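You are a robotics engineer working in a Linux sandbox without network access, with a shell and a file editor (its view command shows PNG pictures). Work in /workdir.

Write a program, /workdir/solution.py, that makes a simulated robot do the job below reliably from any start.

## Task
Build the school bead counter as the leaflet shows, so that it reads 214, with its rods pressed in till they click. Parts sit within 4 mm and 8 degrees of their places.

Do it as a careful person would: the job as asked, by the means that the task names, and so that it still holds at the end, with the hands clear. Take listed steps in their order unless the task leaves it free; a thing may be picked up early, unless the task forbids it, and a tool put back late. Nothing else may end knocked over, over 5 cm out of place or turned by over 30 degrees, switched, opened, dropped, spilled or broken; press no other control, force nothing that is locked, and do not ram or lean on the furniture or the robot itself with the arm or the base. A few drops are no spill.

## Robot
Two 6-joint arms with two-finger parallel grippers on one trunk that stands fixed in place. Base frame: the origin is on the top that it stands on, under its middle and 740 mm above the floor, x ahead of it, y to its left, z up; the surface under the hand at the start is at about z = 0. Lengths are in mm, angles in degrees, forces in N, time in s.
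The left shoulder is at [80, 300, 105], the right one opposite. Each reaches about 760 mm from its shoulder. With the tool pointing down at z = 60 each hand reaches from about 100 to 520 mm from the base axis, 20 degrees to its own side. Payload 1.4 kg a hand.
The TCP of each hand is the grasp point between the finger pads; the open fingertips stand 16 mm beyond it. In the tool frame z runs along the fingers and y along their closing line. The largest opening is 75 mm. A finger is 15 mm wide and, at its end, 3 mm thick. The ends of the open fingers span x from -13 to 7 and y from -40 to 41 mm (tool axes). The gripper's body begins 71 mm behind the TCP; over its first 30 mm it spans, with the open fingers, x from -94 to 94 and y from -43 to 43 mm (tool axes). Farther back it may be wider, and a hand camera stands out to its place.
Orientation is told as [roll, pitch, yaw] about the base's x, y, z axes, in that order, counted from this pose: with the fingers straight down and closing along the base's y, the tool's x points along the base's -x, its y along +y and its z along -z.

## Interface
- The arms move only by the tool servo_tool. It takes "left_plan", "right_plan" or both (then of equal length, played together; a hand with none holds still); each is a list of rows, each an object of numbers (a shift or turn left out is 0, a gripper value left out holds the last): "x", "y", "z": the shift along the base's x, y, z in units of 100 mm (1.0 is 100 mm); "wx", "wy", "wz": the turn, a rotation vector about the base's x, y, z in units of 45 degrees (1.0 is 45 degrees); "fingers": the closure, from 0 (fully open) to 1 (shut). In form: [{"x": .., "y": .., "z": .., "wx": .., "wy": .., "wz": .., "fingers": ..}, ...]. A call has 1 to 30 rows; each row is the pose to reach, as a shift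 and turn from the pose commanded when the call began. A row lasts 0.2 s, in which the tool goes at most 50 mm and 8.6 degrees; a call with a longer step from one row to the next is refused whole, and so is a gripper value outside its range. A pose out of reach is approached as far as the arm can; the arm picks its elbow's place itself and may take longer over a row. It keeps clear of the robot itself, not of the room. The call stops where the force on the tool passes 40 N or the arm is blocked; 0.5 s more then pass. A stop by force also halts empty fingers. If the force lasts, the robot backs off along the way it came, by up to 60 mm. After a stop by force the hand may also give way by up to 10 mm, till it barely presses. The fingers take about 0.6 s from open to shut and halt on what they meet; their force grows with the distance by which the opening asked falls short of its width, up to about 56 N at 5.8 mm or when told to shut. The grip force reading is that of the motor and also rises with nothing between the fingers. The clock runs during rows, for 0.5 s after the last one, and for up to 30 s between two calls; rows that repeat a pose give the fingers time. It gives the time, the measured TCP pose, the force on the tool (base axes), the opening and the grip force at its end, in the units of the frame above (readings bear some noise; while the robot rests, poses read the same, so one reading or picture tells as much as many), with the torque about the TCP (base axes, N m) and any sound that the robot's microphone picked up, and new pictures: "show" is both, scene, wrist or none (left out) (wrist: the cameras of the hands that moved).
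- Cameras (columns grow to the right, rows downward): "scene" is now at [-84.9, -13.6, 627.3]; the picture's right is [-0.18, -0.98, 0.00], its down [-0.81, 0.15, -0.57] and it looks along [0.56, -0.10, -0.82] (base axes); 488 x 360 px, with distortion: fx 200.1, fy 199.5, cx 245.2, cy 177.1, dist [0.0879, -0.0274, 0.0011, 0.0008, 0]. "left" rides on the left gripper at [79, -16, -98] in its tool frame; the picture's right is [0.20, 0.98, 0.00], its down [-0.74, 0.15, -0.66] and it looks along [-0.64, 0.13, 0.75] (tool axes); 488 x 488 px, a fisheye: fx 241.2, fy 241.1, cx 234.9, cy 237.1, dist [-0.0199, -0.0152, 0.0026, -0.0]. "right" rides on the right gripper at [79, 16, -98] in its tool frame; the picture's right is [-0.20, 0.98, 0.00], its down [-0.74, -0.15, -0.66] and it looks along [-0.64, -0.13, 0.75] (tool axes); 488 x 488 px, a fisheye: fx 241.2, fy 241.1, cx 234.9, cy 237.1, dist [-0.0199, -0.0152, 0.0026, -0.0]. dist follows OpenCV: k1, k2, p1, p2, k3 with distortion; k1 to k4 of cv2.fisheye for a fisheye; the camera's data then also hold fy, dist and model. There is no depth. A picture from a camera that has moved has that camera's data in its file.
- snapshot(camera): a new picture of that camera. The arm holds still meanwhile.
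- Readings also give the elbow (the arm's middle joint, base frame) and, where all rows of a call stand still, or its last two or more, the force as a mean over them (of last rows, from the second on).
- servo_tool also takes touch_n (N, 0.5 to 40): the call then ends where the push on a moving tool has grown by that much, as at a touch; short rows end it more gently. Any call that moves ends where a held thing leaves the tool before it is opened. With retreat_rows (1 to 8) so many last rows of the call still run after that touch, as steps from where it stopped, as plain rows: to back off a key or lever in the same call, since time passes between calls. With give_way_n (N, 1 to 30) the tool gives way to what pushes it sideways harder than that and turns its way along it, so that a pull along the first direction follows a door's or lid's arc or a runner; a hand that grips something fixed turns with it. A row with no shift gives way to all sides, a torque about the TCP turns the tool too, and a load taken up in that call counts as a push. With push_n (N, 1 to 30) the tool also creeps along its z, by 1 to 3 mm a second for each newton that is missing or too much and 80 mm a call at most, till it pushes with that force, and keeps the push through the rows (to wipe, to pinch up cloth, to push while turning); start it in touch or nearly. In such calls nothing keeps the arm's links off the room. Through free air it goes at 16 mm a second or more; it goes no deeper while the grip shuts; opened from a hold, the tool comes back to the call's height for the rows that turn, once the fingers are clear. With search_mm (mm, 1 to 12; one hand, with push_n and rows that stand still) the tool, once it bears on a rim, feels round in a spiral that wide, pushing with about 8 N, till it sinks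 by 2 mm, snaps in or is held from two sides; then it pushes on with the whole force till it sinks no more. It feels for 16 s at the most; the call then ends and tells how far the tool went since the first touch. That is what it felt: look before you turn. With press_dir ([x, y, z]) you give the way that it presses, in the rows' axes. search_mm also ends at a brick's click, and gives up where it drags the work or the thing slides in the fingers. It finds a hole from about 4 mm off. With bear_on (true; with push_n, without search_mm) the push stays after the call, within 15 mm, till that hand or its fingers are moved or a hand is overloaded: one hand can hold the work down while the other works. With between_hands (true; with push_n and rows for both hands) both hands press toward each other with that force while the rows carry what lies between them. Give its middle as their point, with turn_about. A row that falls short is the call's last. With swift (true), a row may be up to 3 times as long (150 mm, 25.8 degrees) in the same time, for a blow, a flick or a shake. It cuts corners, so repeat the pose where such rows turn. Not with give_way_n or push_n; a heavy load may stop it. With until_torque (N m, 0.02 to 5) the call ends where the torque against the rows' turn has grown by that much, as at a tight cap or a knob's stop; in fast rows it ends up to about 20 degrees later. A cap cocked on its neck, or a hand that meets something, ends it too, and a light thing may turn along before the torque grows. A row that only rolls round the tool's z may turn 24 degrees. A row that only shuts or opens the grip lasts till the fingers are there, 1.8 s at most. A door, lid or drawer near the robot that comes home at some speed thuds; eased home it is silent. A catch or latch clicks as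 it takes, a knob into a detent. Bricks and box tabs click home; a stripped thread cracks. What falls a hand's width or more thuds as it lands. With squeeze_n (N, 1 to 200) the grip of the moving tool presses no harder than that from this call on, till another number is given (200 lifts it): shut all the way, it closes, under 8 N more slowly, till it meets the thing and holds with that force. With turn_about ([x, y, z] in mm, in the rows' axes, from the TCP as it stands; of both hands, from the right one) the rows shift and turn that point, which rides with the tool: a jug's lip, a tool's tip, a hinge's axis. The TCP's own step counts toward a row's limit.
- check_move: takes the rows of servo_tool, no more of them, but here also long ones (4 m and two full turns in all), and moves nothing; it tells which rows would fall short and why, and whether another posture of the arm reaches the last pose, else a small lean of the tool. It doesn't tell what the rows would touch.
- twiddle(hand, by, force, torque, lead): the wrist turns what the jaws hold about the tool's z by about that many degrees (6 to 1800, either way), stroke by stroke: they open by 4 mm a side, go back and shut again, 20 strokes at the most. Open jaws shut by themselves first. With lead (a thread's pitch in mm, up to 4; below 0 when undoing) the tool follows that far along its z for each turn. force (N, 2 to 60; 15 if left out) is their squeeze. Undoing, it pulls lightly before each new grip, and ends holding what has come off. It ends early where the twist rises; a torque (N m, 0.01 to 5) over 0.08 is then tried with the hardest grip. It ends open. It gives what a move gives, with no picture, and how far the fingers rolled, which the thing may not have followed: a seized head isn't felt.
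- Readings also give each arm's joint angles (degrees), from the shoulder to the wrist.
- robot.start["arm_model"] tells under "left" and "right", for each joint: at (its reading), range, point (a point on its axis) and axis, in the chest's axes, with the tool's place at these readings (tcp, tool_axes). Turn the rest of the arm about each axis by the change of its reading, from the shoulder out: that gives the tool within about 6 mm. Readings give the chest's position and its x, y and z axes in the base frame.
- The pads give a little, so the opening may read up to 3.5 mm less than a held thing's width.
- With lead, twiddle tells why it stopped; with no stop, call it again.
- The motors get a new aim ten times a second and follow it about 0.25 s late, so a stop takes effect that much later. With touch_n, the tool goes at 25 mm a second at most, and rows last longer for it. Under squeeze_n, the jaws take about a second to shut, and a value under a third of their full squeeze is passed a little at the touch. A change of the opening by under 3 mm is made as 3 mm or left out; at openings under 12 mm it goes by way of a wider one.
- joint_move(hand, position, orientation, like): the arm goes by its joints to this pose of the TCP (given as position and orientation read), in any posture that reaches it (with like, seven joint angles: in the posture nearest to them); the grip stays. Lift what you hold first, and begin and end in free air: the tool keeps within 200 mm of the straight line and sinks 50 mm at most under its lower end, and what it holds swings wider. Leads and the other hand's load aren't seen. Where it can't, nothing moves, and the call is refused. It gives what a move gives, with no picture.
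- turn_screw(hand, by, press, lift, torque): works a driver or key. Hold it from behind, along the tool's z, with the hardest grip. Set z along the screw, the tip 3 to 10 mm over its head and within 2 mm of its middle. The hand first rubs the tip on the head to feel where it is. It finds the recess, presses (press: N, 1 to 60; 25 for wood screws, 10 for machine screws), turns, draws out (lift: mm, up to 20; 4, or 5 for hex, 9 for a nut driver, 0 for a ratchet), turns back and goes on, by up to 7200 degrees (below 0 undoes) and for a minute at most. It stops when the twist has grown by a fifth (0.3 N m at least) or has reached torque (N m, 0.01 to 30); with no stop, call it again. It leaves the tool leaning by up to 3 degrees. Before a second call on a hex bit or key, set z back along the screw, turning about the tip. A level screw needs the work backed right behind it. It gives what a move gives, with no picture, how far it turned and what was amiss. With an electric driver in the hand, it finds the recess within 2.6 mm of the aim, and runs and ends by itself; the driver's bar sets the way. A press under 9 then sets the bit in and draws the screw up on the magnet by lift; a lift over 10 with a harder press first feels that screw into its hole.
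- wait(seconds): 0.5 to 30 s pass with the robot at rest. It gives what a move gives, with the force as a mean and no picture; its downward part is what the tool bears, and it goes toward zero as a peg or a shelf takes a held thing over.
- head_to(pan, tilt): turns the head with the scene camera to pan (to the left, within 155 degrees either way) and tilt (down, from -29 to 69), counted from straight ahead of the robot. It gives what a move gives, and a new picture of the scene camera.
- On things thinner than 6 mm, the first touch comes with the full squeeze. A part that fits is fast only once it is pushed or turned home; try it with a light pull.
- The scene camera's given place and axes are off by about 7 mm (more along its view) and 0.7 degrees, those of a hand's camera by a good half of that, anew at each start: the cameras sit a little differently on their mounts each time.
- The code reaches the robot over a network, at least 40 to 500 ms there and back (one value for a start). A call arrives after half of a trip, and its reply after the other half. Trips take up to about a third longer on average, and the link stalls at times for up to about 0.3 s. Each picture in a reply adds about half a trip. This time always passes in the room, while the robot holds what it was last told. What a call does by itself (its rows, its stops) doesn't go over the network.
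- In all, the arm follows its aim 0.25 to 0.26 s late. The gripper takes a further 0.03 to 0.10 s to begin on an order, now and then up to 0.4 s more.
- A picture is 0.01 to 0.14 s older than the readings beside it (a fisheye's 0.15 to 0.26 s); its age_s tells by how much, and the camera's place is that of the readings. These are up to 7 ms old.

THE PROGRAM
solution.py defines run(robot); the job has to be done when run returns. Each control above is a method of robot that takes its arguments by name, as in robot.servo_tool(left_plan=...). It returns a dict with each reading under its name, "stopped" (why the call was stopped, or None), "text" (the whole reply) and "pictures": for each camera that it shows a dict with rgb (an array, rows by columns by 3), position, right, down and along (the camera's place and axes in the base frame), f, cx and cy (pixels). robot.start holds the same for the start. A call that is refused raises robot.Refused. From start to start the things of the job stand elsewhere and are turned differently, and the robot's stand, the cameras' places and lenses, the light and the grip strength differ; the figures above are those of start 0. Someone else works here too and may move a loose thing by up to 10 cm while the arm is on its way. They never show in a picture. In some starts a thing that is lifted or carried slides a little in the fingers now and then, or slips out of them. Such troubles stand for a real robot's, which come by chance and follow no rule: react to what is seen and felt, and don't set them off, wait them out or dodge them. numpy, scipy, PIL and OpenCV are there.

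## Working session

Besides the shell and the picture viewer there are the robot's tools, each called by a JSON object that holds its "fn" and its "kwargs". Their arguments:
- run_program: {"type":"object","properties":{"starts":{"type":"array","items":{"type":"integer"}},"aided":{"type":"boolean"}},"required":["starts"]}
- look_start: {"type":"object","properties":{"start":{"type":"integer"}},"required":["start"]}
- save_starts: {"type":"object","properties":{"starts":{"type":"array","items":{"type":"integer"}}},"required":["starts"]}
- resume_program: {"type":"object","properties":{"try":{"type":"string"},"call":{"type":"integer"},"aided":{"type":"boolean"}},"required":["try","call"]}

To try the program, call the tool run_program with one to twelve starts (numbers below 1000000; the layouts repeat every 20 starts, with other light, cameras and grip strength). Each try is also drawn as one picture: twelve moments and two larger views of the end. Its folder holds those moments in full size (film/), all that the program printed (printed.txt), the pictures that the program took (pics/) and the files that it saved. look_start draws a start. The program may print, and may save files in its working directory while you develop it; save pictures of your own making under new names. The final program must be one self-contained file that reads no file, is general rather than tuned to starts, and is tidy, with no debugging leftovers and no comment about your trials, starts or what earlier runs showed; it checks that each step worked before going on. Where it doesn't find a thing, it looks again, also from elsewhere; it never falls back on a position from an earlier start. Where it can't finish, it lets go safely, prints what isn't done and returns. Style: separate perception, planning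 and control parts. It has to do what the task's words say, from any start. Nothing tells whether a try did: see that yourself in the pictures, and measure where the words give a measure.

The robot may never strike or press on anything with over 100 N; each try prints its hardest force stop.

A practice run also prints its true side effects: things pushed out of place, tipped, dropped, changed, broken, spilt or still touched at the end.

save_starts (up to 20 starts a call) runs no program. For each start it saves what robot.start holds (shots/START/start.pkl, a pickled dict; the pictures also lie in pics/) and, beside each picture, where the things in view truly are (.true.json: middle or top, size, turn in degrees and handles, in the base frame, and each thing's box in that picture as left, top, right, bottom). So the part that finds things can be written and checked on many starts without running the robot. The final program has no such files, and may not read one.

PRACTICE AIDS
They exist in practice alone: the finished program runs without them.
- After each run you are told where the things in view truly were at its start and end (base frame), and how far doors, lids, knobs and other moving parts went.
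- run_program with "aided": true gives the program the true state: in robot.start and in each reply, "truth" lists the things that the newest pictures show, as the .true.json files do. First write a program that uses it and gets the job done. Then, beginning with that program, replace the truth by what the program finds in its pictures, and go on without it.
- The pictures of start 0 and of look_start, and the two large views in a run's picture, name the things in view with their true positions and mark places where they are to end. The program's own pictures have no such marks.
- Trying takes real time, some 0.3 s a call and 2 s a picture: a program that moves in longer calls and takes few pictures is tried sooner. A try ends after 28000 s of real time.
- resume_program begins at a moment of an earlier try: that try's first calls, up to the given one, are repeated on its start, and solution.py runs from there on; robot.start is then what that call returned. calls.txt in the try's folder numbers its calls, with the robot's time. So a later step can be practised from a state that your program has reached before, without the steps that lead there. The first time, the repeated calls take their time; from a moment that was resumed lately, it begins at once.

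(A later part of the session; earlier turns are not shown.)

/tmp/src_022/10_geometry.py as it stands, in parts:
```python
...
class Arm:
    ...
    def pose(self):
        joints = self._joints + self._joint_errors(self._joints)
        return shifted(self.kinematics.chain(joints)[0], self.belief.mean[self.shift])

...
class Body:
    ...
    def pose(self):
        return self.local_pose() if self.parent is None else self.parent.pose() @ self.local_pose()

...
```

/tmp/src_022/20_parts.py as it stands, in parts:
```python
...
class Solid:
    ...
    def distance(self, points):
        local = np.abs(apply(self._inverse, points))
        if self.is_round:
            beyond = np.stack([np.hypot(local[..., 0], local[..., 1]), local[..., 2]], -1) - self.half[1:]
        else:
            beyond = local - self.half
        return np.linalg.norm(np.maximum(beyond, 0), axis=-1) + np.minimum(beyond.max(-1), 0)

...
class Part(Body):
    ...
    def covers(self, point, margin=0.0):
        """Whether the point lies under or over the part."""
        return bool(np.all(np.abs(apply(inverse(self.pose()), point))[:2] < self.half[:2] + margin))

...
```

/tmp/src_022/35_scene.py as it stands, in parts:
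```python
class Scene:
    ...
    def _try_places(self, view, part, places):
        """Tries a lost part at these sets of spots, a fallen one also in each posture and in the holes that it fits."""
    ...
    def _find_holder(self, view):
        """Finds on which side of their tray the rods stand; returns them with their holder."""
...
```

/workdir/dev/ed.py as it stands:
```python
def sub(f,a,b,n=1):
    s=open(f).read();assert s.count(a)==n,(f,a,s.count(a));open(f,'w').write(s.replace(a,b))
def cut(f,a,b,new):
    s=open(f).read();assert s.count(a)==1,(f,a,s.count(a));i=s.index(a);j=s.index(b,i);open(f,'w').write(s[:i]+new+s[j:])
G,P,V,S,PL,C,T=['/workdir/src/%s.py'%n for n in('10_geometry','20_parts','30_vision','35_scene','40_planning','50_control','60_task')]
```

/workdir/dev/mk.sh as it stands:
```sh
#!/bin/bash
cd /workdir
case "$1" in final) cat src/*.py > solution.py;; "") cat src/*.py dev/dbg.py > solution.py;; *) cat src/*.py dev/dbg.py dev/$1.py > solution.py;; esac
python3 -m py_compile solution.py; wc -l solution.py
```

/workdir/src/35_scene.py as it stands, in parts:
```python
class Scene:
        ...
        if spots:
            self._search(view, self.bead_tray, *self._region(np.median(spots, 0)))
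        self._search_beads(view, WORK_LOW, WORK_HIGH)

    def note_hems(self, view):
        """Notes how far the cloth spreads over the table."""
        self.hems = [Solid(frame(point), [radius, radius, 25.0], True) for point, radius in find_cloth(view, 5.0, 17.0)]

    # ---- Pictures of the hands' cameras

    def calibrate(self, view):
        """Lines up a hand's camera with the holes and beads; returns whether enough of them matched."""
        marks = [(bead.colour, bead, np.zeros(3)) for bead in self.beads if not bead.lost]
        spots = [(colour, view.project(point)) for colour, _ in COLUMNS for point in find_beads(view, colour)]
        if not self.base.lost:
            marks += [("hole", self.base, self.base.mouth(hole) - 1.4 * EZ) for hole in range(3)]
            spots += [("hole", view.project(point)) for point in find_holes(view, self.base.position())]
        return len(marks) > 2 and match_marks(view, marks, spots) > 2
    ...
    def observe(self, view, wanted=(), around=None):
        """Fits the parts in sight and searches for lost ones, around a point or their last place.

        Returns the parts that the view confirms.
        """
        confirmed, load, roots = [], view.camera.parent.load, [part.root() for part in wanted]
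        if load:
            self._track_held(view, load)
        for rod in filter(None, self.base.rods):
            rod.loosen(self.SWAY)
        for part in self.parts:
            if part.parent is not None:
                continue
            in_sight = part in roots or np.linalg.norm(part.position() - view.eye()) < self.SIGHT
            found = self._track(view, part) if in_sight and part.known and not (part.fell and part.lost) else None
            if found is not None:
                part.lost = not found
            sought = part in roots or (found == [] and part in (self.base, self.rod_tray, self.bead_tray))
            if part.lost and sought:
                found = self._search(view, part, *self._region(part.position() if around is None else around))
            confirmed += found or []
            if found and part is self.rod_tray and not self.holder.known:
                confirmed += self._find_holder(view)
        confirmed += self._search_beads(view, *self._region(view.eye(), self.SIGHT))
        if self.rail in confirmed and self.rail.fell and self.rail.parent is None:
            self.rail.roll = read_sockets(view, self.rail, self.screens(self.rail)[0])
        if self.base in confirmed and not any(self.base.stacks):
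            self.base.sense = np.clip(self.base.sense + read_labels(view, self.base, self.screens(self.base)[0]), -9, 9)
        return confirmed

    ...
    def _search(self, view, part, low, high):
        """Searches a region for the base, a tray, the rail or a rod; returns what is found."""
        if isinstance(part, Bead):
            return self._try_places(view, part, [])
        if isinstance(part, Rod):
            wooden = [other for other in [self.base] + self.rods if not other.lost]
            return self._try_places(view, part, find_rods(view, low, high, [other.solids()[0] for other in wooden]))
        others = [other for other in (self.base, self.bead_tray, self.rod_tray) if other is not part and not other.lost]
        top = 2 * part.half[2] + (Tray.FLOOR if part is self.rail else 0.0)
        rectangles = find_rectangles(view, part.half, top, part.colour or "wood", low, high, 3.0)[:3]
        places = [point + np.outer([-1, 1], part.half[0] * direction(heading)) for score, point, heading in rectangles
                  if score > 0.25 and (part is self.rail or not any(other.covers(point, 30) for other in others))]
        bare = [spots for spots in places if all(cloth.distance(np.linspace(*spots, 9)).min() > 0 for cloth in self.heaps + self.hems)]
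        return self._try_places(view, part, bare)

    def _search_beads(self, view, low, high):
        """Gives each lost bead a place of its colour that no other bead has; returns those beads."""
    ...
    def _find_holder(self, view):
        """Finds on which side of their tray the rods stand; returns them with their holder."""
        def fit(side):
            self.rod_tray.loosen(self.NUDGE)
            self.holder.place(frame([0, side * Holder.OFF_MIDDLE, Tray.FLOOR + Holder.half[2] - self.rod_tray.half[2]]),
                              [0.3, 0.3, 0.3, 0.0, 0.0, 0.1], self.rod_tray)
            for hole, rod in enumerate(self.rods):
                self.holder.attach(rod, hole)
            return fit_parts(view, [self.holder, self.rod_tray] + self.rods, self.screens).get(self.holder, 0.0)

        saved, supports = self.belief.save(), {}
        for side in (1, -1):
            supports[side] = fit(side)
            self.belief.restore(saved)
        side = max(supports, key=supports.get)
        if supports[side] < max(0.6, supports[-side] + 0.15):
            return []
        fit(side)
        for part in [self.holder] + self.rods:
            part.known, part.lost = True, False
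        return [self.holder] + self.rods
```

```bash
cd /workdir && python3 - <<'E'
import sys;sys.path.insert(0,'dev')
from ed import *
sub(S,'''                  if score > 0.25 and (part is self.rail or not any(other.covers(point, 30) for other in others))]
        bare = [spots for spots in places
                if all(cloth.distance(np.linspace(*spots, 9)).min() > 0 for cloth in self.heaps + self.hems)]
        return self._try_places(view, part, bare)
''','''                  if score > 0.25 and (part is self.rail or not any(other.covers(point, 30) for other in others))]
        alike = self.heaps + self.hems if part is self.rail else []
        bare = [spots for spots in places if all(cloth.distance(np.linspace(*spots, 9)).min() > 0 for cloth in alike)]
        return self._try_places(view, part, bare)
''')
sub(S,'max(0.6, supports[-side] + 0.15)','max(0.7, supports[-side] + 0.15)')
sub(S,'''            if found and part is self.rod_tray and not self.holder.known:
                confirmed += self._find_holder(view)
''','''            if found and part is self.rod_tray and not self.holder.known:
                self._forget_cloth_on(part)
                confirmed += self._find_holder(view)
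''')
sub(S,'''    # ---- Pictures of the hands' cameras
''','''    def _forget_cloth_on(self, tray):
        """From afar the blue rail in its tray can pass for a patch of cloth."""
        self.heaps, self.hems = ([disc for disc in discs if not tray.covers(disc.pose[:3, 3], 10.0)]
                                 for discs in (self.heaps, self.hems))

    # ---- Pictures of the hands' cameras
''')
E
cd dev && python3 rp.py 023_start111 10 18; cd .. && dev/mk.sh
```

```text
[10] B99 bt95 R99 R99 G99 G99 | B e[-0.5  4.8  0. ]
[11] overview
[14] rt95 H!23/rt95/r!35/r!25/r!37 H91/rt93/r88/r83/r79 H91/rt93/r88/r83/r79 | rt e[ 0.2  4.2 -8.5]
[16] rt99 | rt e[ 0.4  4.6 -8.5]
[18] B99 rt91/H99/r83/r79/r81 | rt e[-0.1  6.2 -8.5]
2731 solution.py
```

{"fn": "run_program", "kwargs": {"starts": [111,112,113,114,115,116,117,118,119,120,123,126], "aided": true}}

```text
start 111: the program ran to its end; ended at 459 s after 339 calls; force stops 0; side effects: none; picture: runs/025_start111/film.png
truly, at the start (base frame, mm): bead counter base middle [247.0, -127.0, 15.0], turned 83.0 degrees; red bead middle [175.0, 140.0, 7.0], turned -85.0 degrees; red bead middle [235.0, 52.0, 11.0], turned -90.0 degrees; yellow bead middle [277.0, 229.0, 7.0], turned 111.0 degrees; green bead middle [291.0, 172.0, 11.0], turned -90.0 degrees; green bead middle [221.0, 231.0, 7.0], turned 107.0 degrees; green bead middle [291.0, 76.0, 11.0], turned -90.0 degrees; green bead middle [291.0, 28.0, 11.0], turned -90.0 degrees; blue top rail middle [268.0, -388.0, 13.0], turned -101.0 degrees; wooden counter rod middle [316.0, -334.0, 81.0], turned -95.0 degrees; wooden counter rod middle [311.0, -388.0, 81.0], turned -95.0 degrees; wooden counter rod middle [307.0, -443.0, 81.0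], turned -95.0 degrees; teal t-shirt middle [327.0, 369.0, 37.0], its own corners (two of the hem, then the upper outer ends) [[327.0, 289.0, 2.0], [316.0, 363.0, 1.0], [421.0, 418.0, 1.0], [244.0, 315.0, 1.0]], the middle of its top edge [341.0, 453.0, 5.0], 19% lying open; white rod tray middle [272.0, -385.0, 15.0], turned -95.0 degrees; bead counter leaflet middle [558.0, -140.0, 133.0], turned -91.0 degrees; white bead tray middle [263.0, 100.0, 7.0], turned -90.0 degrees
truly, at the end (base frame, mm): bead counter base middle [247.0, -127.0, 15.0], turned 83.0 degrees; red bead middle [239.0, -187.0, 50.0], turned -49.0 degrees; red bead middle [240.0, -186.0, 37.0], turned -81.0 degrees; yellow bead middle [247.0, -128.0, 37.0], turned 58.0 degrees; green bead middle [254.0, -67.0, 63.0], turned -81.0 degrees; green bead middle [255.0, -68.0, 76.0], turned 87.0 degrees; green bead middle [254.0, -68.0, 50.0], turned -66.0 degrees; green bead middle [254.0, -68.0, 37.0], turned -81.0 degrees; blue top rail middle [246.0, -128.0, 159.0], turned 82.0 degrees; wooden counter rod middle [254.0, -68.0, 85.0], turned -37.0 degrees; wooden counter rod middle [247.0, -128.0, 85.0], turned -22.0 degrees; wooden counter rod middle [239.0, -187.0, 85.0], turned -23.0 degrees; teal t-shirt middle [327.0, 369.0, 37.0], its own corners (two of the hem, then the upper outer ends) [[327.0, 289.0, 2.0], [316.0, 363.0, 1.0], [421.0, 418.0, 1.0], [244.0, 315.0, 1.0]], the middle of its top edge [341.0, 453.0, 5.0], 19% lying open; white rod tray middle [272.0, -385.0, 15.0], turned -95.0 degrees; blue shorts middle [332.0, -659.0, 32.0], its own corners (two of the hem, then the upper outer ends) [[296.0, -698.0, 1.0], [412.0, -672.0, 1.0], [366.0, -624.0, 4.0], [334.0, -601.0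, 1.0]], the middle of its top edge [361.0, -555.0, 20.0], 23% lying open; sealed plug carton middle [628.0, 475.0, 45.0], turned -84.0 degrees
[336] The bead counter is built and reads 214.
calls 340 pics 78 cpu 82

start 112: the program ran to its end; ended at 491 s after 332 calls; force stops 0; side effects: none; picture: runs/025_start112/film.png
truly, at the start (base frame, mm): bead counter base middle [190.0, -168.0, 15.0], turned 22.0 degrees; red bead middle [235.0, 148.0, 11.0], turned -90.0 degrees; red bead middle [235.0, 52.0, 11.0], turned -90.0 degrees; yellow bead middle [303.0, 138.0, 11.0], turned 159.0 degrees; green bead middle [301.0, 234.0, 7.0], turned -57.0 degrees; green bead middle [178.0, 122.0, 7.0], turned -177.0 degrees; green bead middle [291.0, 76.0, 11.0], turned -90.0 degrees; green bead middle [291.0, 28.0, 11.0], turned -90.0 degrees; blue top rail middle [264.0, -370.0, 13.0], turned -88.0 degrees; wooden counter rod middle [317.0, -326.0, 81.0], turned -97.0 degrees; wooden counter rod middle [310.0, -380.0, 81.0], turned -97.0 degrees; wooden counter rod middle [303.0, -435.0, 81.0], turned -97.0 degrees; teal t-shirt middle [327.0, 369.0, 37.0], its own corners (two of the hem, then the upper outer ends) [[327.0, 289.0, 2.0], [316.0, 363.0, 1.0], [421.0, 418.0, 1.0], [244.0, 315.0, 1.0]], the middle of its top edge [341.0, 453.0, 5.0], 19% lying open; white rod tray middle [271.0, -375.0, 15.0], turned -97.0 degrees; bead counter leaflet middle [578.0, -145.0, 133.0], turned -101.0 degrees; white bead tray middle [263.0, 100.0, 7.0], turned -90.0 degrees
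truly, at the end (base frame, mm): bead counter base middle [190.0, -168.0, 15.0], turned 22.0 degrees; red bead middle [134.0, -191.0, 50.0], turned -68.0 degrees; red bead middle [134.0, -191.0, 37.0], turned -68.0 degrees; yellow bead middle [190.0, -168.0, 37.0], turned 94.0 degrees; green bead middle [245.0, -146.0, 76.0], turned 160.0 degrees; green bead middle [245.0, -147.0, 63.0], turned -139.0 degrees; green bead middle [245.0, -146.0, 50.0], turned -83.0 degrees; green bead middle [246.0, -146.0, 37.0], turned -99.0 degrees; blue top rail middle [188.0, -170.0, 159.0], turned -157.0 degrees; wooden counter rod middle [245.0, -146.0, 85.0], turned -54.0 degrees; wooden counter rod middle [190.0, -169.0, 85.0], turned -23.0 degrees; wooden counter rod middle [134.0, -192.0, 85.0], turned -23.0 degrees; teal t-shirt middle [327.0, 369.0, 37.0], its own corners (two of the hem, then the upper outer ends) [[327.0, 289.0, 2.0], [316.0, 363.0, 1.0], [421.0, 418.0, 1.0], [244.0, 315.0, 1.0]], the middle of its top edge [341.0, 453.0, 5.0], 19% lying open; white rod tray middle [271.0, -375.0, 15.0], turned -97.0 degrees; blue shorts middle [332.0, -659.0, 32.0], its own corners (two of the hem, then the upper outer ends) [[296.0, -698.0, 1.0], [412.0, -672.0, 1.0], [366.0, -624.0, 4.0], [334.0, -601.0, 1.0]], the middle of its top edge [361.0, -555.0, 20.0], 23% lying open; sealed plug carton middle [628.0, 475.0, 45.0], turned -84.0 degrees
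[329] The bead counter is built and reads 214.
calls 333 pics 72 cpu 79

start 113: the program ran to its end; ended at 540 s after 326 calls; force stops 0; side effects: none; picture: runs/025_start113/film.png
truly, at the start (base frame, mm): bead counter base middle [285.0, -204.0, 15.0], turned 41.0 degrees; red bead middle [201.0, 182.0, 7.0], turned -5.0 degrees; red bead middle [235.0, 2.0, 11.0], turned -90.0 degrees; yellow bead middle [235.0, 50.0, 11.0], turned -90.0 degrees; green bead middle [166.0, 73.0, 7.0], turned -50.0 degrees; green bead middle [298.0, 184.0, 7.0], turned -89.0 degrees; green bead middle [291.0, 26.0, 11.0], turned -90.0 degrees; green bead middle [291.0, -22.0, 11.0], turned -90.0 degrees; blue top rail middle [234.0, -435.0, 13.0], turned -87.0 degrees; wooden counter rod middle [303.0, -376.0, 81.0], turned -87.0 degrees; wooden counter rod middle [306.0, -431.0, 81.0], turned -87.0 degrees; wooden counter rod middle [309.0, -486.0, 81.0], turned -87.0 degrees; teal t-shirt middle [327.0, 320.0, 36.0], its own corners (two of the hem, then the upper outer ends) [[327.0, 239.0, 2.0], [316.0, 313.0, 1.0], [421.0, 368.0, 1.0], [244.0, 265.0, 1.0]], the middle of its top edge [341.0, 403.0, 5.0], 19% lying open; blue shorts middle [332.0, -709.0, 32.0], its own corners (two of the hem, then the upper outer ends) [[296.0, -748.0, 1.0], [412.0, -722.0, 1.0], [366.0, -674.0, 4.0], [334.0, -651.0, 1.0]], the middle of its top edge [361.0, -605.0, 20.0], 23% lying open; white rod tray middle [266.0, -433.0, 15.0], turned -87.0 degrees; sealed plug carton middle [628.0, 425.0, 45.0], turned -84.0 degrees
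truly, at the end (base frame, mm): bead counter base middle [285.0, -204.0, 15.0], turned 41.0 degrees; red bead middle [238.0, -243.0, 50.0], turned -99.0 degrees; red bead middle [239.0, -243.0, 37.0], turned -108.0 degrees; yellow bead middle [285.0, -203.0, 37.0], turned -93.0 degrees; green bead middle [330.0, -165.0, 63.0], turned -169.0 degrees; green bead middle [330.0, -165.0, 76.0], turned -138.0 degrees; green bead middle [329.0, -165.0, 50.0], turned -93.0 degrees; green bead middle [329.0, -165.0, 37.0], turned -108.0 degrees; blue top rail middle [284.0, -206.0, 159.0], turned 40.0 degrees; wooden counter rod middle [330.0, -166.0, 85.0], turned -50.0 degrees; wooden counter rod middle [284.0, -205.0, 85.0], turned -33.0 degrees; wooden counter rod middle [238.0, -243.0, 85.0], turned -19.0 degrees; white rod tray middle [266.0, -433.0, 15.0], turned -87.0 degrees; teal t-shirt middle [327.0, 320.0, 36.0], its own corners (two of the hem, then the upper outer ends) [[327.0, 239.0, 2.0], [316.0, 313.0, 1.0], [421.0, 368.0, 1.0], [244.0, 265.0, 1.0]], the middle of its top edge [341.0, 403.0, 5.0], 19% lying open; blue shorts middle [332.0, -709.0, 32.0], its own corners (two of the hem, then the upper outer ends) [[296.0, -748.0, 1.0], [412.0, -722.0, 1.0], [366.0, -674.0, 4.0], [334.0, -651.0, 1.0]], the middle of its top edge [361.0, -605.0, 20.0], 23% lying open; sealed plug carton middle [628.0, 425.0, 45.0], turned -84.0 degrees
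[143] threading a red bead: the right hand doesn't get to its place
[324] The bead counter is built and reads 214.
calls 327 pics 76 cpu 78

start 114: the program ran to its end; ended at 697 s after 527 calls; force stops 0; side effects: none; picture: runs/025_start114/film.png
truly, at the start (base frame, mm): bead counter base middle [282.0, -141.0, 15.0], turned -87.0 degrees; red bead middle [235.0, 148.0, 11.0], turned -90.0 degrees; red bead middle [235.0, 52.0, 11.0], turned -90.0 degrees; yellow bead middle [178.0, 176.0, 7.0], turned 161.0 degrees; green bead middle [291.0, 172.0, 11.0], turned -90.0 degrees; green bead middle [291.0, 124.0, 11.0], turned -90.0 degrees; green bead middle [291.0, 76.0, 11.0], turned -90.0 degrees; green bead middle [291.0, 28.0, 11.0], turned -90.0 degrees; blue top rail middle [244.0, -398.0, 13.0], turned -88.0 degrees; wooden counter rod middle [314.0, -340.0, 81.0], turned -88.0 degrees; wooden counter rod middle [316.0, -395.0, 81.0], turned -88.0 degrees; wooden counter rod middle [318.0, -450.0, 81.0], turned -88.0 degrees; teal t-shirt middle [327.0, 369.0, 37.0], its own corners (two of the hem, then the upper outer ends) [[327.0, 289.0, 2.0], [316.0, 363.0, 1.0], [421.0, 418.0, 1.0], [244.0, 315.0, 1.0]], the middle of its top edge [341.0, 453.0, 5.0], 19% lying open; white rod tray middle [276.0, -397.0, 15.0], turned -88.0 degrees; bead counter leaflet middle [617.0, -149.0, 133.0], turned -88.0 degrees; white bead tray middle [263.0, 100.0, 7.0], turned -90.0 degrees
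truly, at the end (base frame, mm): bead counter base middle [282.0, -141.0, 15.0], turned -87.0 degrees; red bead middle [278.0, -82.0, 50.0], turned -73.0 degrees; red bead middle [278.0, -82.0, 37.0], turned -73.0 degrees; yellow bead middle [283.0, -141.0, 37.0], turned 107.0 degrees; green bead middle [285.0, -201.0, 76.0], turned -132.0 degrees; green bead middle [286.0, -202.0, 63.0], turned -117.0 degrees; green bead middle [286.0, -202.0, 50.0], turned -117.0 degrees; green bead middle [286.0, -201.0, 37.0], turned -117.0 degrees; blue top rail middle [282.0, -142.0, 159.0], turned 94.0 degrees; wooden counter rod middle [279.0, -81.0, 85.0], turned -27.0 degrees; wooden counter rod middle [282.0, -141.0, 85.0], turned -72.0 degrees; wooden counter rod middle [286.0, -202.0, 85.0], turned -42.0 degrees; teal t-shirt middle [327.0, 369.0, 37.0], its own corners (two of the hem, then the upper outer ends) [[327.0, 289.0, 2.0], [316.0, 363.0, 1.0], [421.0, 418.0, 1.0], [244.0, 315.0, 1.0]], the middle of its top edge [341.0, 453.0, 5.0], 19% lying open; white rod tray middle [276.0, -396.0, 15.0], turned -88.0 degrees; blue shorts middle [332.0, -659.0, 32.0], its own corners (two of the hem, then the upper outer ends) [[296.0, -698.0, 1.0], [412.0, -672.0, 1.0], [366.0, -624.0, 4.0], [334.0, -601.0, 1.0]], the middle of its top edge [361.0, -555.0, 20.0], 23% lying open; sealed plug carton middle [628.0, 475.0, 45.0], turned -84.0 degrees
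[109] pressing in a rod: the rod or its seat has shifted
[214] pressing in a rod: the rod doesn't go in
[525] The bead counter is built and reads 214.
calls 528 pics 104 cpu 121

start 115: the program ran to its end; ended at 520 s after 344 calls; force stops 0; side effects: none; picture: runs/025_start115/film.png
truly, at the start (base frame, mm): bead counter base middle [240.0, -86.0, 15.0], turned 173.0 degrees; red bead middle [187.0, 226.0, 7.0], turned 143.0 degrees; red bead middle [235.0, 52.0, 11.0], turned -90.0 degrees; yellow bead middle [168.0, 98.0, 7.0], turned 140.0 degrees; green bead middle [259.0, 239.0, 7.0], turned 99.0 degrees; green bead middle [291.0, 124.0, 11.0], turned -90.0 degrees; green bead middle [291.0, 76.0, 11.0], turned -90.0 degrees; green bead middle [291.0, 28.0, 11.0], turned -90.0 degrees; blue top rail middle [237.0, -399.0, 13.0], turned -85.0 degrees; wooden counter rod middle [304.0, -338.0, 81.0], turned -85.0 degrees; wooden counter rod middle [309.0, -393.0, 81.0], turned -85.0 degrees; wooden counter rod middle [314.0, -448.0, 81.0], turned -85.0 degrees; teal t-shirt middle [327.0, 369.0, 37.0], its own corners (two of the hem, then the upper outer ends) [[327.0, 289.0, 2.0], [316.0, 363.0, 1.0], [421.0, 418.0, 1.0], [244.0, 315.0, 1.0]], the middle of its top edge [341.0, 453.0, 5.0], 19% lying open; bead counter leaflet middle [560.0, -242.0, 133.0], turned -90.0 degrees; white rod tray middle [269.0, -396.0, 15.0], turned -85.0 degrees; white bead tray middle [263.0, 100.0, 7.0], turned -90.0 degrees
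truly, at the end (base frame, mm): bead counter base middle [240.0, -86.0, 15.0], turned 173.0 degrees; red bead middle [300.0, -93.0, 50.0], turned 89.0 degrees; red bead middle [300.0, -93.0, 37.0], turned -97.0 degrees; yellow bead middle [241.0, -86.0, 37.0], turned -168.0 degrees; green bead middle [181.0, -79.0, 76.0], turned 63.0 degrees; green bead middle [181.0, -78.0, 63.0], turned -52.0 degrees; green bead middle [181.0, -79.0, 50.0], turned -67.0 degrees; green bead middle [181.0, -79.0, 37.0], turned -67.0 degrees; blue top rail middle [240.0, -87.0, 159.0], turned -7.0 degrees; wooden counter rod middle [181.0, -79.0, 85.0], turned -7.0 degrees; wooden counter rod middle [240.0, -86.0, 85.0], turned -6.0 degrees; wooden counter rod middle [300.0, -93.0, 85.0], turned -22.0 degrees; teal t-shirt middle [327.0, 369.0, 37.0], its own corners (two of the hem, then the upper outer ends) [[327.0, 289.0, 2.0], [316.0, 363.0, 1.0], [421.0, 418.0, 1.0], [244.0, 315.0, 1.0]], the middle of its top edge [341.0, 453.0, 5.0], 19% lying open; white rod tray middle [269.0, -396.0, 15.0], turned -85.0 degrees; blue shorts middle [332.0, -659.0, 32.0], its own corners (two of the hem, then the upper outer ends) [[296.0, -698.0, 1.0], [412.0, -672.0, 1.0], [366.0, -624.0, 4.0], [334.0, -601.0, 1.0]], the middle of its top edge [361.0, -555.0, 20.0], 23% lying open; bead counter leaflet middle [560.0, -242.0, 133.0], turned -90.0 degrees
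[341] The bead counter is built and reads 214.
calls 345 pics 71 cpu 79

start 116: the program ran to its end; ended at 566 s after 377 calls; force stops 0; side effects: none; picture: runs/025_start116/film.png
truly, at the start (base frame, mm): bead counter base middle [246.0, -85.0, 15.0], turned -32.0 degrees; red bead middle [121.0, 163.0, 7.0], turned 12.0 degrees; red bead middle [185.0, 102.0, 11.0], turned -90.0 degrees; yellow bead middle [185.0, 150.0, 11.0], turned -90.0 degrees; green bead middle [151.0, 287.0, 7.0], turned -170.0 degrees; green bead middle [241.0, 174.0, 11.0], turned -90.0 degrees; green bead middle [241.0, 126.0, 11.0], turned -90.0 degrees; green bead middle [241.0, 78.0, 11.0], turned -90.0 degrees; blue top rail middle [186.0, -348.0, 13.0], turned -90.0 degrees; wooden counter rod middle [258.0, -293.0, 81.0], turned -90.0 degrees; wooden counter rod middle [258.0, -348.0, 81.0], turned -90.0 degrees; wooden counter rod middle [258.0, -403.0, 81.0], turned -90.0 degrees; bead counter leaflet middle [521.0, -187.0, 133.0], turned -78.0 degrees; teal t-shirt middle [277.0, 419.0, 37.0], its own corners (two of the hem, then the upper outer ends) [[277.0, 339.0, 2.0], [266.0, 413.0, 1.0], [371.0, 468.0, 1.0], [194.0, 365.0, 1.0]], the middle of its top edge [291.0, 503.0, 5.0], 19% lying open; white rod tray middle [218.0, -348.0, 15.0], turned -90.0 degrees; white bead tray middle [213.0, 150.0, 7.0], turned -90.0 degrees
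truly, at the end (base frame, mm): bead counter base middle [246.0, -85.0, 15.0], turned -32.0 degrees; red bead middle [195.0, -54.0, 50.0], turned -95.0 degrees; red bead middle [195.0, -54.0, 37.0], turned -91.0 degrees; yellow bead middle [246.0, -86.0, 37.0], turned -75.0 degrees; green bead middle [297.0, -117.0, 76.0], turned 143.0 degrees; green bead middle [297.0, -117.0, 63.0], turned -76.0 degrees; green bead middle [297.0, -116.0, 50.0], turned -106.0 degrees; green bead middle [297.0, -116.0, 37.0], turned -91.0 degrees; blue top rail middle [245.0, -85.0, 159.0], turned -32.0 degrees; wooden counter rod middle [195.0, -53.0, 85.0], turned -31.0 degrees; wooden counter rod middle [246.0, -85.0, 85.0], turned -32.0 degrees; wooden counter rod middle [297.0, -117.0, 85.0], turned -17.0 degrees; teal t-shirt middle [277.0, 419.0, 37.0], its own corners (two of the hem, then the upper outer ends) [[277.0, 339.0, 2.0], [266.0, 413.0, 1.0], [371.0, 468.0, 1.0], [194.0, 365.0, 1.0]], the middle of its top edge [291.0, 503.0, 5.0], 19% lying open; blue shorts middle [282.0, -609.0, 32.0], its own corners (two of the hem, then the upper outer ends) [[246.0, -648.0, 1.0], [362.0, -622.0, 1.0], [316.0, -574.0, 4.0], [284.0, -551.0, 1.0]], the middle of its top edge [311.0, -505.0, 20.0], 23% lying open; white rod tray middle [218.0, -347.0, 15.0], turned -90.0 degrees; sealed plug carton middle [578.0, 525.0, 45.0], turned -84.0 degrees
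[374] The bead counter is built and reads 214.
calls 378 pics 84 cpu 113

start 117: the program ran to its end; ended at 458 s after 334 calls; force stops 0; side effects: none; picture: runs/025_start117/film.png
truly, at the start (base frame, mm): bead counter base middle [244.0, -149.0, 15.0], turned 29.0 degrees; red bead middle [235.0, 148.0, 11.0], turned -90.0 degrees; red bead middle [235.0, 52.0, 11.0], turned -90.0 degrees; yellow bead middle [235.0, 100.0, 11.0], turned -90.0 degrees; green bead middle [166.0, 131.0, 7.0], turned -166.0 degrees; green bead middle [307.0, 236.0, 7.0], turned 88.0 degrees; green bead middle [291.0, 76.0, 11.0], turned -90.0 degrees; green bead middle [291.0, 28.0, 11.0], turned -90.0 degrees; blue top rail middle [238.0, -373.0, 13.0], turned -94.0 degrees; wooden counter rod middle [313.0, -323.0, 81.0], turned -94.0 degrees; wooden counter rod middle [310.0, -378.0, 81.0], turned -94.0 degrees; wooden counter rod middle [306.0, -433.0, 81.0], turned -94.0 degrees; teal t-shirt middle [327.0, 369.0, 37.0], its own corners (two of the hem, then the upper outer ends) [[327.0, 289.0, 2.0], [316.0, 363.0, 1.0], [421.0, 418.0, 1.0], [244.0, 315.0, 1.0]], the middle of its top edge [341.0, 453.0, 5.0], 19% lying open; white rod tray middle [270.0, -375.0, 15.0], turned -94.0 degrees; bead counter leaflet middle [614.0, -143.0, 133.0], turned -91.0 degrees; white bead tray middle [263.0, 100.0, 7.0], turned -90.0 degrees
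truly, at the end (base frame, mm): bead counter base middle [244.0, -149.0, 15.0], turned 29.0 degrees; red bead middle [191.0, -179.0, 50.0], turned -100.0 degrees; red bead middle [192.0, -179.0, 37.0], turned -91.0 degrees; yellow bead middle [244.0, -150.0, 37.0], turned -76.0 degrees; green bead middle [296.0, -120.0, 63.0], turned 88.0 degrees; green bead middle [295.0, -120.0, 76.0], turned 56.0 degrees; green bead middle [296.0, -120.0, 50.0], turned -76.0 degrees; green bead middle [296.0, -120.0, 37.0], turned -91.0 degrees; blue top rail middle [242.0, -151.0, 159.0], turned 30.0 degrees; wooden counter rod middle [295.0, -120.0, 85.0], turned -46.0 degrees; wooden counter rod middle [243.0, -150.0, 85.0], turned -31.0 degrees; wooden counter rod middle [191.0, -180.0, 85.0], turned -17.0 degrees; teal t-shirt middle [327.0, 369.0, 37.0], its own corners (two of the hem, then the upper outer ends) [[327.0, 289.0, 2.0], [316.0, 363.0, 1.0], [421.0, 418.0, 1.0], [244.0, 315.0, 1.0]], the middle of its top edge [341.0, 453.0, 5.0], 19% lying open; white rod tray middle [270.0, -375.0, 15.0], turned -94.0 degrees; blue shorts middle [332.0, -659.0, 32.0], its own corners (two of the hem, then the upper outer ends) [[296.0, -698.0, 1.0], [412.0, -672.0, 1.0], [366.0, -624.0, 4.0], [334.0, -601.0, 1.0]], the middle of its top edge [361.0, -555.0, 20.0], 23% lying open; sealed plug carton middle [628.0, 475.0, 45.0], turned -84.0 degrees
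[332] The bead counter is built and reads 214.
calls 335 pics 74 cpu 80

start 118: the program ran to its end; ended at 539 s after 312 calls; force stops 0; side effects: none; picture: runs/025_start118/film.png
truly, at the start (base frame, mm): bead counter base middle [236.0, -130.0, 15.0], turned -36.0 degrees; red bead middle [237.0, 183.0, 11.0], turned 24.0 degrees; red bead middle [235.0, 52.0, 11.0], turned -90.0 degrees; yellow bead middle [171.0, 187.0, 7.0], turned 110.0 degrees; green bead middle [291.0, 172.0, 11.0], turned -90.0 degrees; green bead middle [291.0, 124.0, 11.0], turned -90.0 degrees; green bead middle [291.0, 76.0, 11.0], turned -90.0 degrees; green bead middle [291.0, 28.0, 11.0], turned -90.0 degrees; blue top rail middle [243.0, -405.0, 13.0], turned -82.0 degrees; wooden counter rod middle [307.0, -341.0, 81.0], turned -82.0 degrees; wooden counter rod middle [314.0, -396.0, 81.0], turned -82.0 degrees; wooden counter rod middle [322.0, -450.0, 81.0], turned -82.0 degrees; teal t-shirt middle [327.0, 369.0, 37.0], its own corners (two of the hem, then the upper outer ends) [[327.0, 289.0, 2.0], [316.0, 363.0, 1.0], [421.0, 418.0, 1.0], [244.0, 315.0, 1.0]], the middle of its top edge [341.0, 453.0, 5.0], 19% lying open; white rod tray middle [275.0, -401.0, 15.0], turned -82.0 degrees; bead counter leaflet middle [560.0, -154.0, 133.0], turned -101.0 degrees; white bead tray middle [263.0, 100.0, 7.0], turned -90.0 degrees
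truly, at the end (base frame, mm): bead counter base middle [236.0, -130.0, 15.0], turned -36.0 degrees; red bead middle [187.0, -95.0, 50.0], turned 4.0 degrees; red bead middle [187.0, -95.0, 37.0], turned -66.0 degrees; yellow bead middle [235.0, -131.0, 37.0], turned 135.0 degrees; green bead middle [284.0, -165.0, 76.0], turned -111.0 degrees; green bead middle [285.0, -166.0, 63.0], turned -111.0 degrees; green bead middle [285.0, -166.0, 50.0], turned -111.0 degrees; green bead middle [284.0, -166.0, 37.0], turned -111.0 degrees; blue top rail middle [234.0, -130.0, 159.0], turned -36.0 degrees; wooden counter rod middle [187.0, -95.0, 85.0], turned -21.0 degrees; wooden counter rod middle [235.0, -130.0, 85.0], turned -21.0 degrees; wooden counter rod middle [284.0, -165.0, 85.0], turned -36.0 degrees; teal t-shirt middle [327.0, 369.0, 37.0], its own corners (two of the hem, then the upper outer ends) [[327.0, 289.0, 2.0], [316.0, 363.0, 1.0], [421.0, 418.0, 1.0], [244.0, 315.0, 1.0]], the middle of its top edge [341.0, 453.0, 5.0], 19% lying open; white rod tray middle [275.0, -401.0, 15.0], turned -82.0 degrees; blue shorts middle [332.0, -659.0, 32.0], its own corners (two of the hem, then the upper outer ends) [[296.0, -698.0, 1.0], [412.0, -672.0, 1.0], [366.0, -624.0, 4.0], [334.0, -601.0, 1.0]], the middle of its top edge [361.0, -555.0, 20.0], 23% lying open; sealed plug carton middle [628.0, 475.0, 45.0], turned -84.0 degrees
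[310] The bead counter is built and reads 214.
calls 313 pics 71 cpu 83

start 119: the program ran to its end; ended at 753 s after 416 calls; force stops 0; side effects: none; picture: runs/025_start119/film.png
truly, at the start (base frame, mm): bead counter base middle [190.0, -97.0, 15.0], turned -136.0 degrees; red bead middle [120.0, 193.0, 7.0], turned 124.0 degrees; red bead middle [185.0, 102.0, 11.0], turned -90.0 degrees; yellow bead middle [185.0, 150.0, 11.0], turned -90.0 degrees; green bead middle [243.0, 235.0, 11.0], turned -177.0 degrees; green bead middle [168.0, 283.0, 7.0], turned 100.0 degrees; green bead middle [241.0, 126.0, 11.0], turned -90.0 degrees; green bead middle [241.0, 78.0, 11.0], turned -90.0 degrees; blue top rail middle [191.0, -340.0, 13.0], turned -90.0 degrees; wooden counter rod middle [263.0, -285.0, 81.0], turned -90.0 degrees; wooden counter rod middle [263.0, -340.0, 81.0], turned -90.0 degrees; wooden counter rod middle [263.0, -395.0, 81.0], turned -90.0 degrees; teal t-shirt middle [277.0, 419.0, 37.0], its own corners (two of the hem, then the upper outer ends) [[277.0, 339.0, 2.0], [266.0, 413.0, 1.0], [371.0, 468.0, 1.0], [194.0, 365.0, 1.0]], the middle of its top edge [291.0, 503.0, 5.0], 19% lying open; white rod tray middle [223.0, -340.0, 15.0], turned -90.0 degrees; white bead tray middle [213.0, 150.0, 7.0], turned -90.0 degrees; bead counter leaflet middle [553.0, -82.0, 133.0], turned -90.0 degrees
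truly, at the end (base frame, mm): bead counter base middle [190.0, -97.0, 15.0], turned -136.0 degrees; red bead middle [234.0, -55.0, 50.0], turned 47.0 degrees; red bead middle [234.0, -55.0, 37.0], turned -107.0 degrees; yellow bead middle [190.0, -96.0, 37.0], turned -62.0 degrees; green bead middle [147.0, -139.0, 63.0], turned 136.0 degrees; green bead middle [147.0, -139.0, 76.0], turned -51.0 degrees; green bead middle [147.0, -139.0, 50.0], turned -62.0 degrees; green bead middle [147.0, -138.0, 37.0], turned -76.0 degrees; blue top rail middle [190.0, -98.0, 159.0], turned 45.0 degrees; wooden counter rod middle [233.0, -55.0, 85.0], turned -31.0 degrees; wooden counter rod middle [190.0, -97.0, 85.0], turned -15.0 degrees; wooden counter rod middle [147.0, -139.0, 85.0], turned -1.0 degrees; teal t-shirt middle [267.0, 420.0, 25.0], its own corners (two of the hem, then the upper outer ends) [[277.0, 337.0, 2.0], [271.0, 409.0, 2.0], [371.0, 468.0, 1.0], [194.0, 362.0, 1.0]], the middle of its top edge [297.0, 508.0, 7.0], 20% lying open; blue shorts middle [282.0, -609.0, 32.0], its own corners (two of the hem, then the upper outer ends) [[246.0, -648.0, 1.0], [362.0, -622.0, 1.0], [316.0, -574.0, 4.0], [284.0, -551.0, 1.0]], the middle of its top edge [311.0, -505.0, 20.0], 23% lying open; white rod tray middle [223.0, -340.0, 15.0], turned -90.0 degrees; sealed plug carton middle [578.0, 525.0, 45.0], turned -84.0 degrees
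[299] threading a green bead: the left hand doesn't get to its place
[316] threading a green bead: the left hand doesn't get to its place
[333] threading a green bead: the left hand doesn't get to its place
[413] The bead counter is built and reads 214.
calls 417 pics 80 cpu 125

start 120: the program ran to its end; ended at 583 s after 357 calls; force stops 0; side effects: none; picture: runs/025_start120/film.png
truly, at the start (base frame, mm): bead counter base middle [239.0, -201.0, 15.0], turned -23.0 degrees; red bead middle [119.0, 154.0, 7.0], turned -70.0 degrees; red bead middle [185.0, 2.0, 11.0], turned -90.0 degrees; yellow bead middle [200.0, 182.0, 7.0], turned 8.0 degrees; green bead middle [257.0, 179.0, 7.0], turned -72.0 degrees; green bead middle [176.0, 101.0, 11.0], turned 90.0 degrees; green bead middle [241.0, 26.0, 11.0], turned -90.0 degrees; green bead middle [241.0, -22.0, 11.0], turned -90.0 degrees; blue top rail middle [188.0, -428.0, 13.0], turned -88.0 degrees; wooden counter rod middle [258.0, -370.0, 81.0], turned -88.0 degrees; wooden counter rod middle [260.0, -425.0, 81.0], turned -88.0 degrees; wooden counter rod middle [262.0, -480.0, 81.0], turned -88.0 degrees; blue shorts middle [282.0, -709.0, 32.0], its own corners (two of the hem, then the upper outer ends) [[246.0, -748.0, 1.0], [362.0, -722.0, 1.0], [316.0, -674.0, 4.0], [284.0, -651.0, 1.0]], the middle of its top edge [311.0, -605.0, 20.0], 23% lying open; teal t-shirt middle [277.0, 320.0, 36.0], its own corners (two of the hem, then the upper outer ends) [[277.0, 239.0, 2.0], [266.0, 313.0, 1.0], [371.0, 368.0, 1.0], [194.0, 265.0, 1.0]], the middle of its top edge [291.0, 403.0, 5.0], 19% lying open; white rod tray middle [220.0, -427.0, 15.0], turned -88.0 degrees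; sealed plug carton middle [578.0, 425.0, 45.0], turned -84.0 degrees
truly, at the end (base frame, mm): bead counter base middle [239.0, -201.0, 15.0], turned -23.0 degrees; red bead middle [183.0, -178.0, 50.0], turned -176.0 degrees; red bead middle [183.0, -179.0, 37.0], turned -139.0 degrees; yellow bead middle [238.0, -202.0, 37.0], turned -45.0 degrees; green bead middle [294.0, -225.0, 76.0], turned -143.0 degrees; green bead middle [293.0, -225.0, 63.0], turned 97.0 degrees; green bead middle [294.0, -225.0, 50.0], turned -99.0 degrees; green bead middle [294.0, -224.0, 37.0], turned -127.0 degrees; blue top rail middle [236.0, -201.0, 159.0], turned -22.0 degrees; wooden counter rod middle [182.0, -179.0, 85.0], turned -23.0 degrees; wooden counter rod middle [238.0, -201.0, 85.0], turned -23.0 degrees; wooden counter rod middle [293.0, -224.0, 85.0], turned -22.0 degrees; white rod tray middle [220.0, -426.0, 15.0], turned -88.0 degrees; teal t-shirt middle [277.0, 320.0, 36.0], its own corners (two of the hem, then the upper outer ends) [[277.0, 239.0, 2.0], [266.0, 313.0, 1.0], [371.0, 368.0, 1.0], [194.0, 265.0, 1.0]], the middle of its top edge [291.0, 403.0, 5.0], 19% lying open; blue shorts middle [282.0, -709.0, 32.0], its own corners (two of the hem, then the upper outer ends) [[246.0, -748.0, 1.0], [362.0, -722.0, 1.0], [316.0, -674.0, 4.0], [284.0, -651.0, 1.0]], the middle of its top edge [311.0, -605.0, 20.0], 23% lying open; sealed plug carton middle [578.0, 425.0, 45.0], turned -84.0 degrees
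[112] threading a red bead: the red bead lies otherwise than planned
[120] threading a red bead: the red bead lies otherwise than planned
[355] The bead counter is built and reads 214.
calls 358 pics 77 cpu 81

start 123: the program ran to its end; ended at 604 s after 580 calls; force stops 0; side effects: none; picture: runs/025_start123/film.png
truly, at the start (base frame, mm): bead counter base middle [234.0, -47.0, 15.0], turned 178.0 degrees; red bead middle [117.0, 221.0, 7.0], turned 39.0 degrees; red bead middle [185.0, 152.0, 11.0], turned -90.0 degrees; yellow bead middle [185.0, 200.0, 11.0], turned -90.0 degrees; green bead middle [194.0, 332.0, 7.0], turned 145.0 degrees; green bead middle [183.0, 261.0, 11.0], turned -167.0 degrees; green bead middle [241.0, 176.0, 11.0], turned -90.0 degrees; green bead middle [241.0, 128.0, 11.0], turned -90.0 degrees; blue top rail middle [194.0, -265.0, 13.0], turned 73.0 degrees; wooden counter rod middle [260.0, -226.0, 81.0], turned -86.0 degrees; wooden counter rod middle [264.0, -280.0, 81.0], turned -86.0 degrees; wooden counter rod middle [267.0, -335.0, 81.0], turned -86.0 degrees; white rod tray middle [224.0, -283.0, 15.0], turned -86.0 degrees; teal t-shirt middle [277.0, 469.0, 37.0], its own corners (two of the hem, then the upper outer ends) [[277.0, 389.0, 2.0], [266.0, 463.0, 1.0], [371.0, 518.0, 1.0], [194.0, 415.0, 1.0]], the middle of its top edge [291.0, 553.0, 5.0], 19% lying open; bead counter leaflet middle [519.0, 90.0, 133.0], turned -83.0 degrees; white bead tray middle [213.0, 200.0, 7.0], turned -90.0 degrees
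truly, at the end (base frame, mm): bead counter base middle [234.0, -47.0, 15.0], turned 178.0 degrees; red bead middle [293.0, -49.0, 50.0], turned -15.0 degrees; red bead middle [294.0, -49.0, 37.0], turned -106.0 degrees; yellow bead middle [234.0, -48.0, 37.0], turned -63.0 degrees; green bead middle [173.0, -44.0, 76.0], turned -5.0 degrees; green bead middle [173.0, -44.0, 63.0], turned 102.0 degrees; green bead middle [174.0, -45.0, 50.0], turned -63.0 degrees; green bead middle [173.0, -45.0, 37.0], turned -78.0 degrees; blue top rail middle [232.0, -46.0, 159.0], turned -3.0 degrees; wooden counter rod middle [173.0, -44.0, 85.0], turned -33.0 degrees; wooden counter rod middle [233.0, -47.0, 85.0], turned -32.0 degrees; wooden counter rod middle [293.0, -49.0, 85.0], turned -31.0 degrees; teal t-shirt middle [277.0, 469.0, 37.0], its own corners (two of the hem, then the upper outer ends) [[277.0, 389.0, 2.0], [266.0, 463.0, 1.0], [371.0, 518.0, 1.0], [194.0, 415.0, 1.0]], the middle of its top edge [291.0, 553.0, 5.0], 19% lying open; blue shorts middle [282.0, -559.0, 32.0], its own corners (two of the hem, then the upper outer ends) [[246.0, -598.0, 1.0], [362.0, -572.0, 1.0], [316.0, -524.0, 4.0], [284.0, -501.0, 1.0]], the middle of its top edge [311.0, -455.0, 20.0], 23% lying open; white rod tray middle [224.0, -283.0, 15.0], turned -86.0 degrees; white bead tray middle [213.0, 200.0, 7.0], turned -90.0 degrees
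[234] threading a red bead: the left hand doesn't get to its place
[577] The bead counter is built and reads 214.
calls 581 pics 73 cpu 141

start 126: the program ran to its end; ended at 604 s after 401 calls; force stops 0; side effects: none; picture: runs/025_start126/film.png
truly, at the start (base frame, mm): bead counter base middle [231.0, -130.0, 15.0], turned 103.0 degrees; red bead middle [185.0, 148.0, 11.0], turned -90.0 degrees; red bead middle [185.0, 52.0, 11.0], turned -90.0 degrees; yellow bead middle [129.0, 237.0, 7.0], turned -131.0 degrees; green bead middle [241.0, 172.0, 11.0], turned -90.0 degrees; green bead middle [241.0, 124.0, 11.0], turned -90.0 degrees; green bead middle [241.0, 76.0, 11.0], turned -90.0 degrees; green bead middle [241.0, 28.0, 11.0], turned -90.0 degrees; blue top rail middle [188.0, -369.0, 13.0], turned -102.0 degrees; wooden counter rod middle [269.0, -330.0, 81.0], turned -102.0 degrees; wooden counter rod middle [258.0, -384.0, 81.0], turned -102.0 degrees; wooden counter rod middle [246.0, -437.0, 81.0], turned -102.0 degrees; teal t-shirt middle [277.0, 369.0, 37.0], its own corners (two of the hem, then the upper outer ends) [[277.0, 289.0, 2.0], [266.0, 363.0, 1.0], [371.0, 418.0, 1.0], [194.0, 315.0, 1.0]], the middle of its top edge [291.0, 453.0, 5.0], 19% lying open; white rod tray middle [219.0, -375.0, 15.0], turned -102.0 degrees; blue shorts middle [282.0, -659.0, 32.0], its own corners (two of the hem, then the upper outer ends) [[246.0, -698.0, 1.0], [362.0, -672.0, 1.0], [316.0, -624.0, 4.0], [284.0, -601.0, 1.0]], the middle of its top edge [311.0, -555.0, 20.0], 23% lying open; sealed plug carton middle [578.0, 475.0, 45.0], turned -84.0 degrees
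truly, at the end (base frame, mm): bead counter base middle [231.0, -130.0, 15.0], turned 103.0 degrees; red bead middle [245.0, -188.0, 50.0], turned -92.0 degrees; yellow bead middle [231.0, -131.0, 37.0], turned 179.0 degrees; green bead middle [217.0, -71.0, 76.0], turned -46.0 degrees; green bead middle [217.0, -71.0, 63.0], turned -79.0 degrees; green bead middle [218.0, -71.0, 50.0], turned -77.0 degrees; green bead middle [218.0, -71.0, 37.0], turned -77.0 degrees; blue top rail middle [232.0, -130.0, 159.0], turned 103.0 degrees; wooden counter rod middle [218.0, -71.0, 85.0], turned -32.0 degrees; wooden counter rod middle [231.0, -130.0, 85.0], turned -33.0 degrees; wooden counter rod middle [245.0, -189.0, 85.0], turned -32.0 degrees; teal t-shirt middle [277.0, 369.0, 37.0], its own corners (two of the hem, then the upper outer ends) [[277.0, 289.0, 2.0], [266.0, 363.0, 1.0], [371.0, 418.0, 1.0], [194.0, 315.0, 1.0]], the middle of its top edge [291.0, 453.0, 5.0], 19% lying open; white rod tray middle [219.0, -375.0, 15.0], turned -102.0 degrees; blue shorts middle [282.0, -659.0, 32.0], its own corners (two of the hem, then the upper outer ends) [[246.0, -698.0, 1.0], [362.0, -672.0, 1.0], [316.0, -624.0, 4.0], [284.0, -601.0, 1.0]], the middle of its top edge [311.0, -555.0, 20.0], 23% lying open; sealed plug carton middle [578.0, 475.0, 45.0], turned -84.0 degrees; bead counter leaflet middle [547.0, -173.0, 133.0], turned -93.0 degrees
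[332] threading a green bead: the green bead lies otherwise than planned
[340] threading a green bead: the green bead lies otherwise than planned
[398] The bead counter is built and reads 214.
calls 402 pics 85 cpu 120
```

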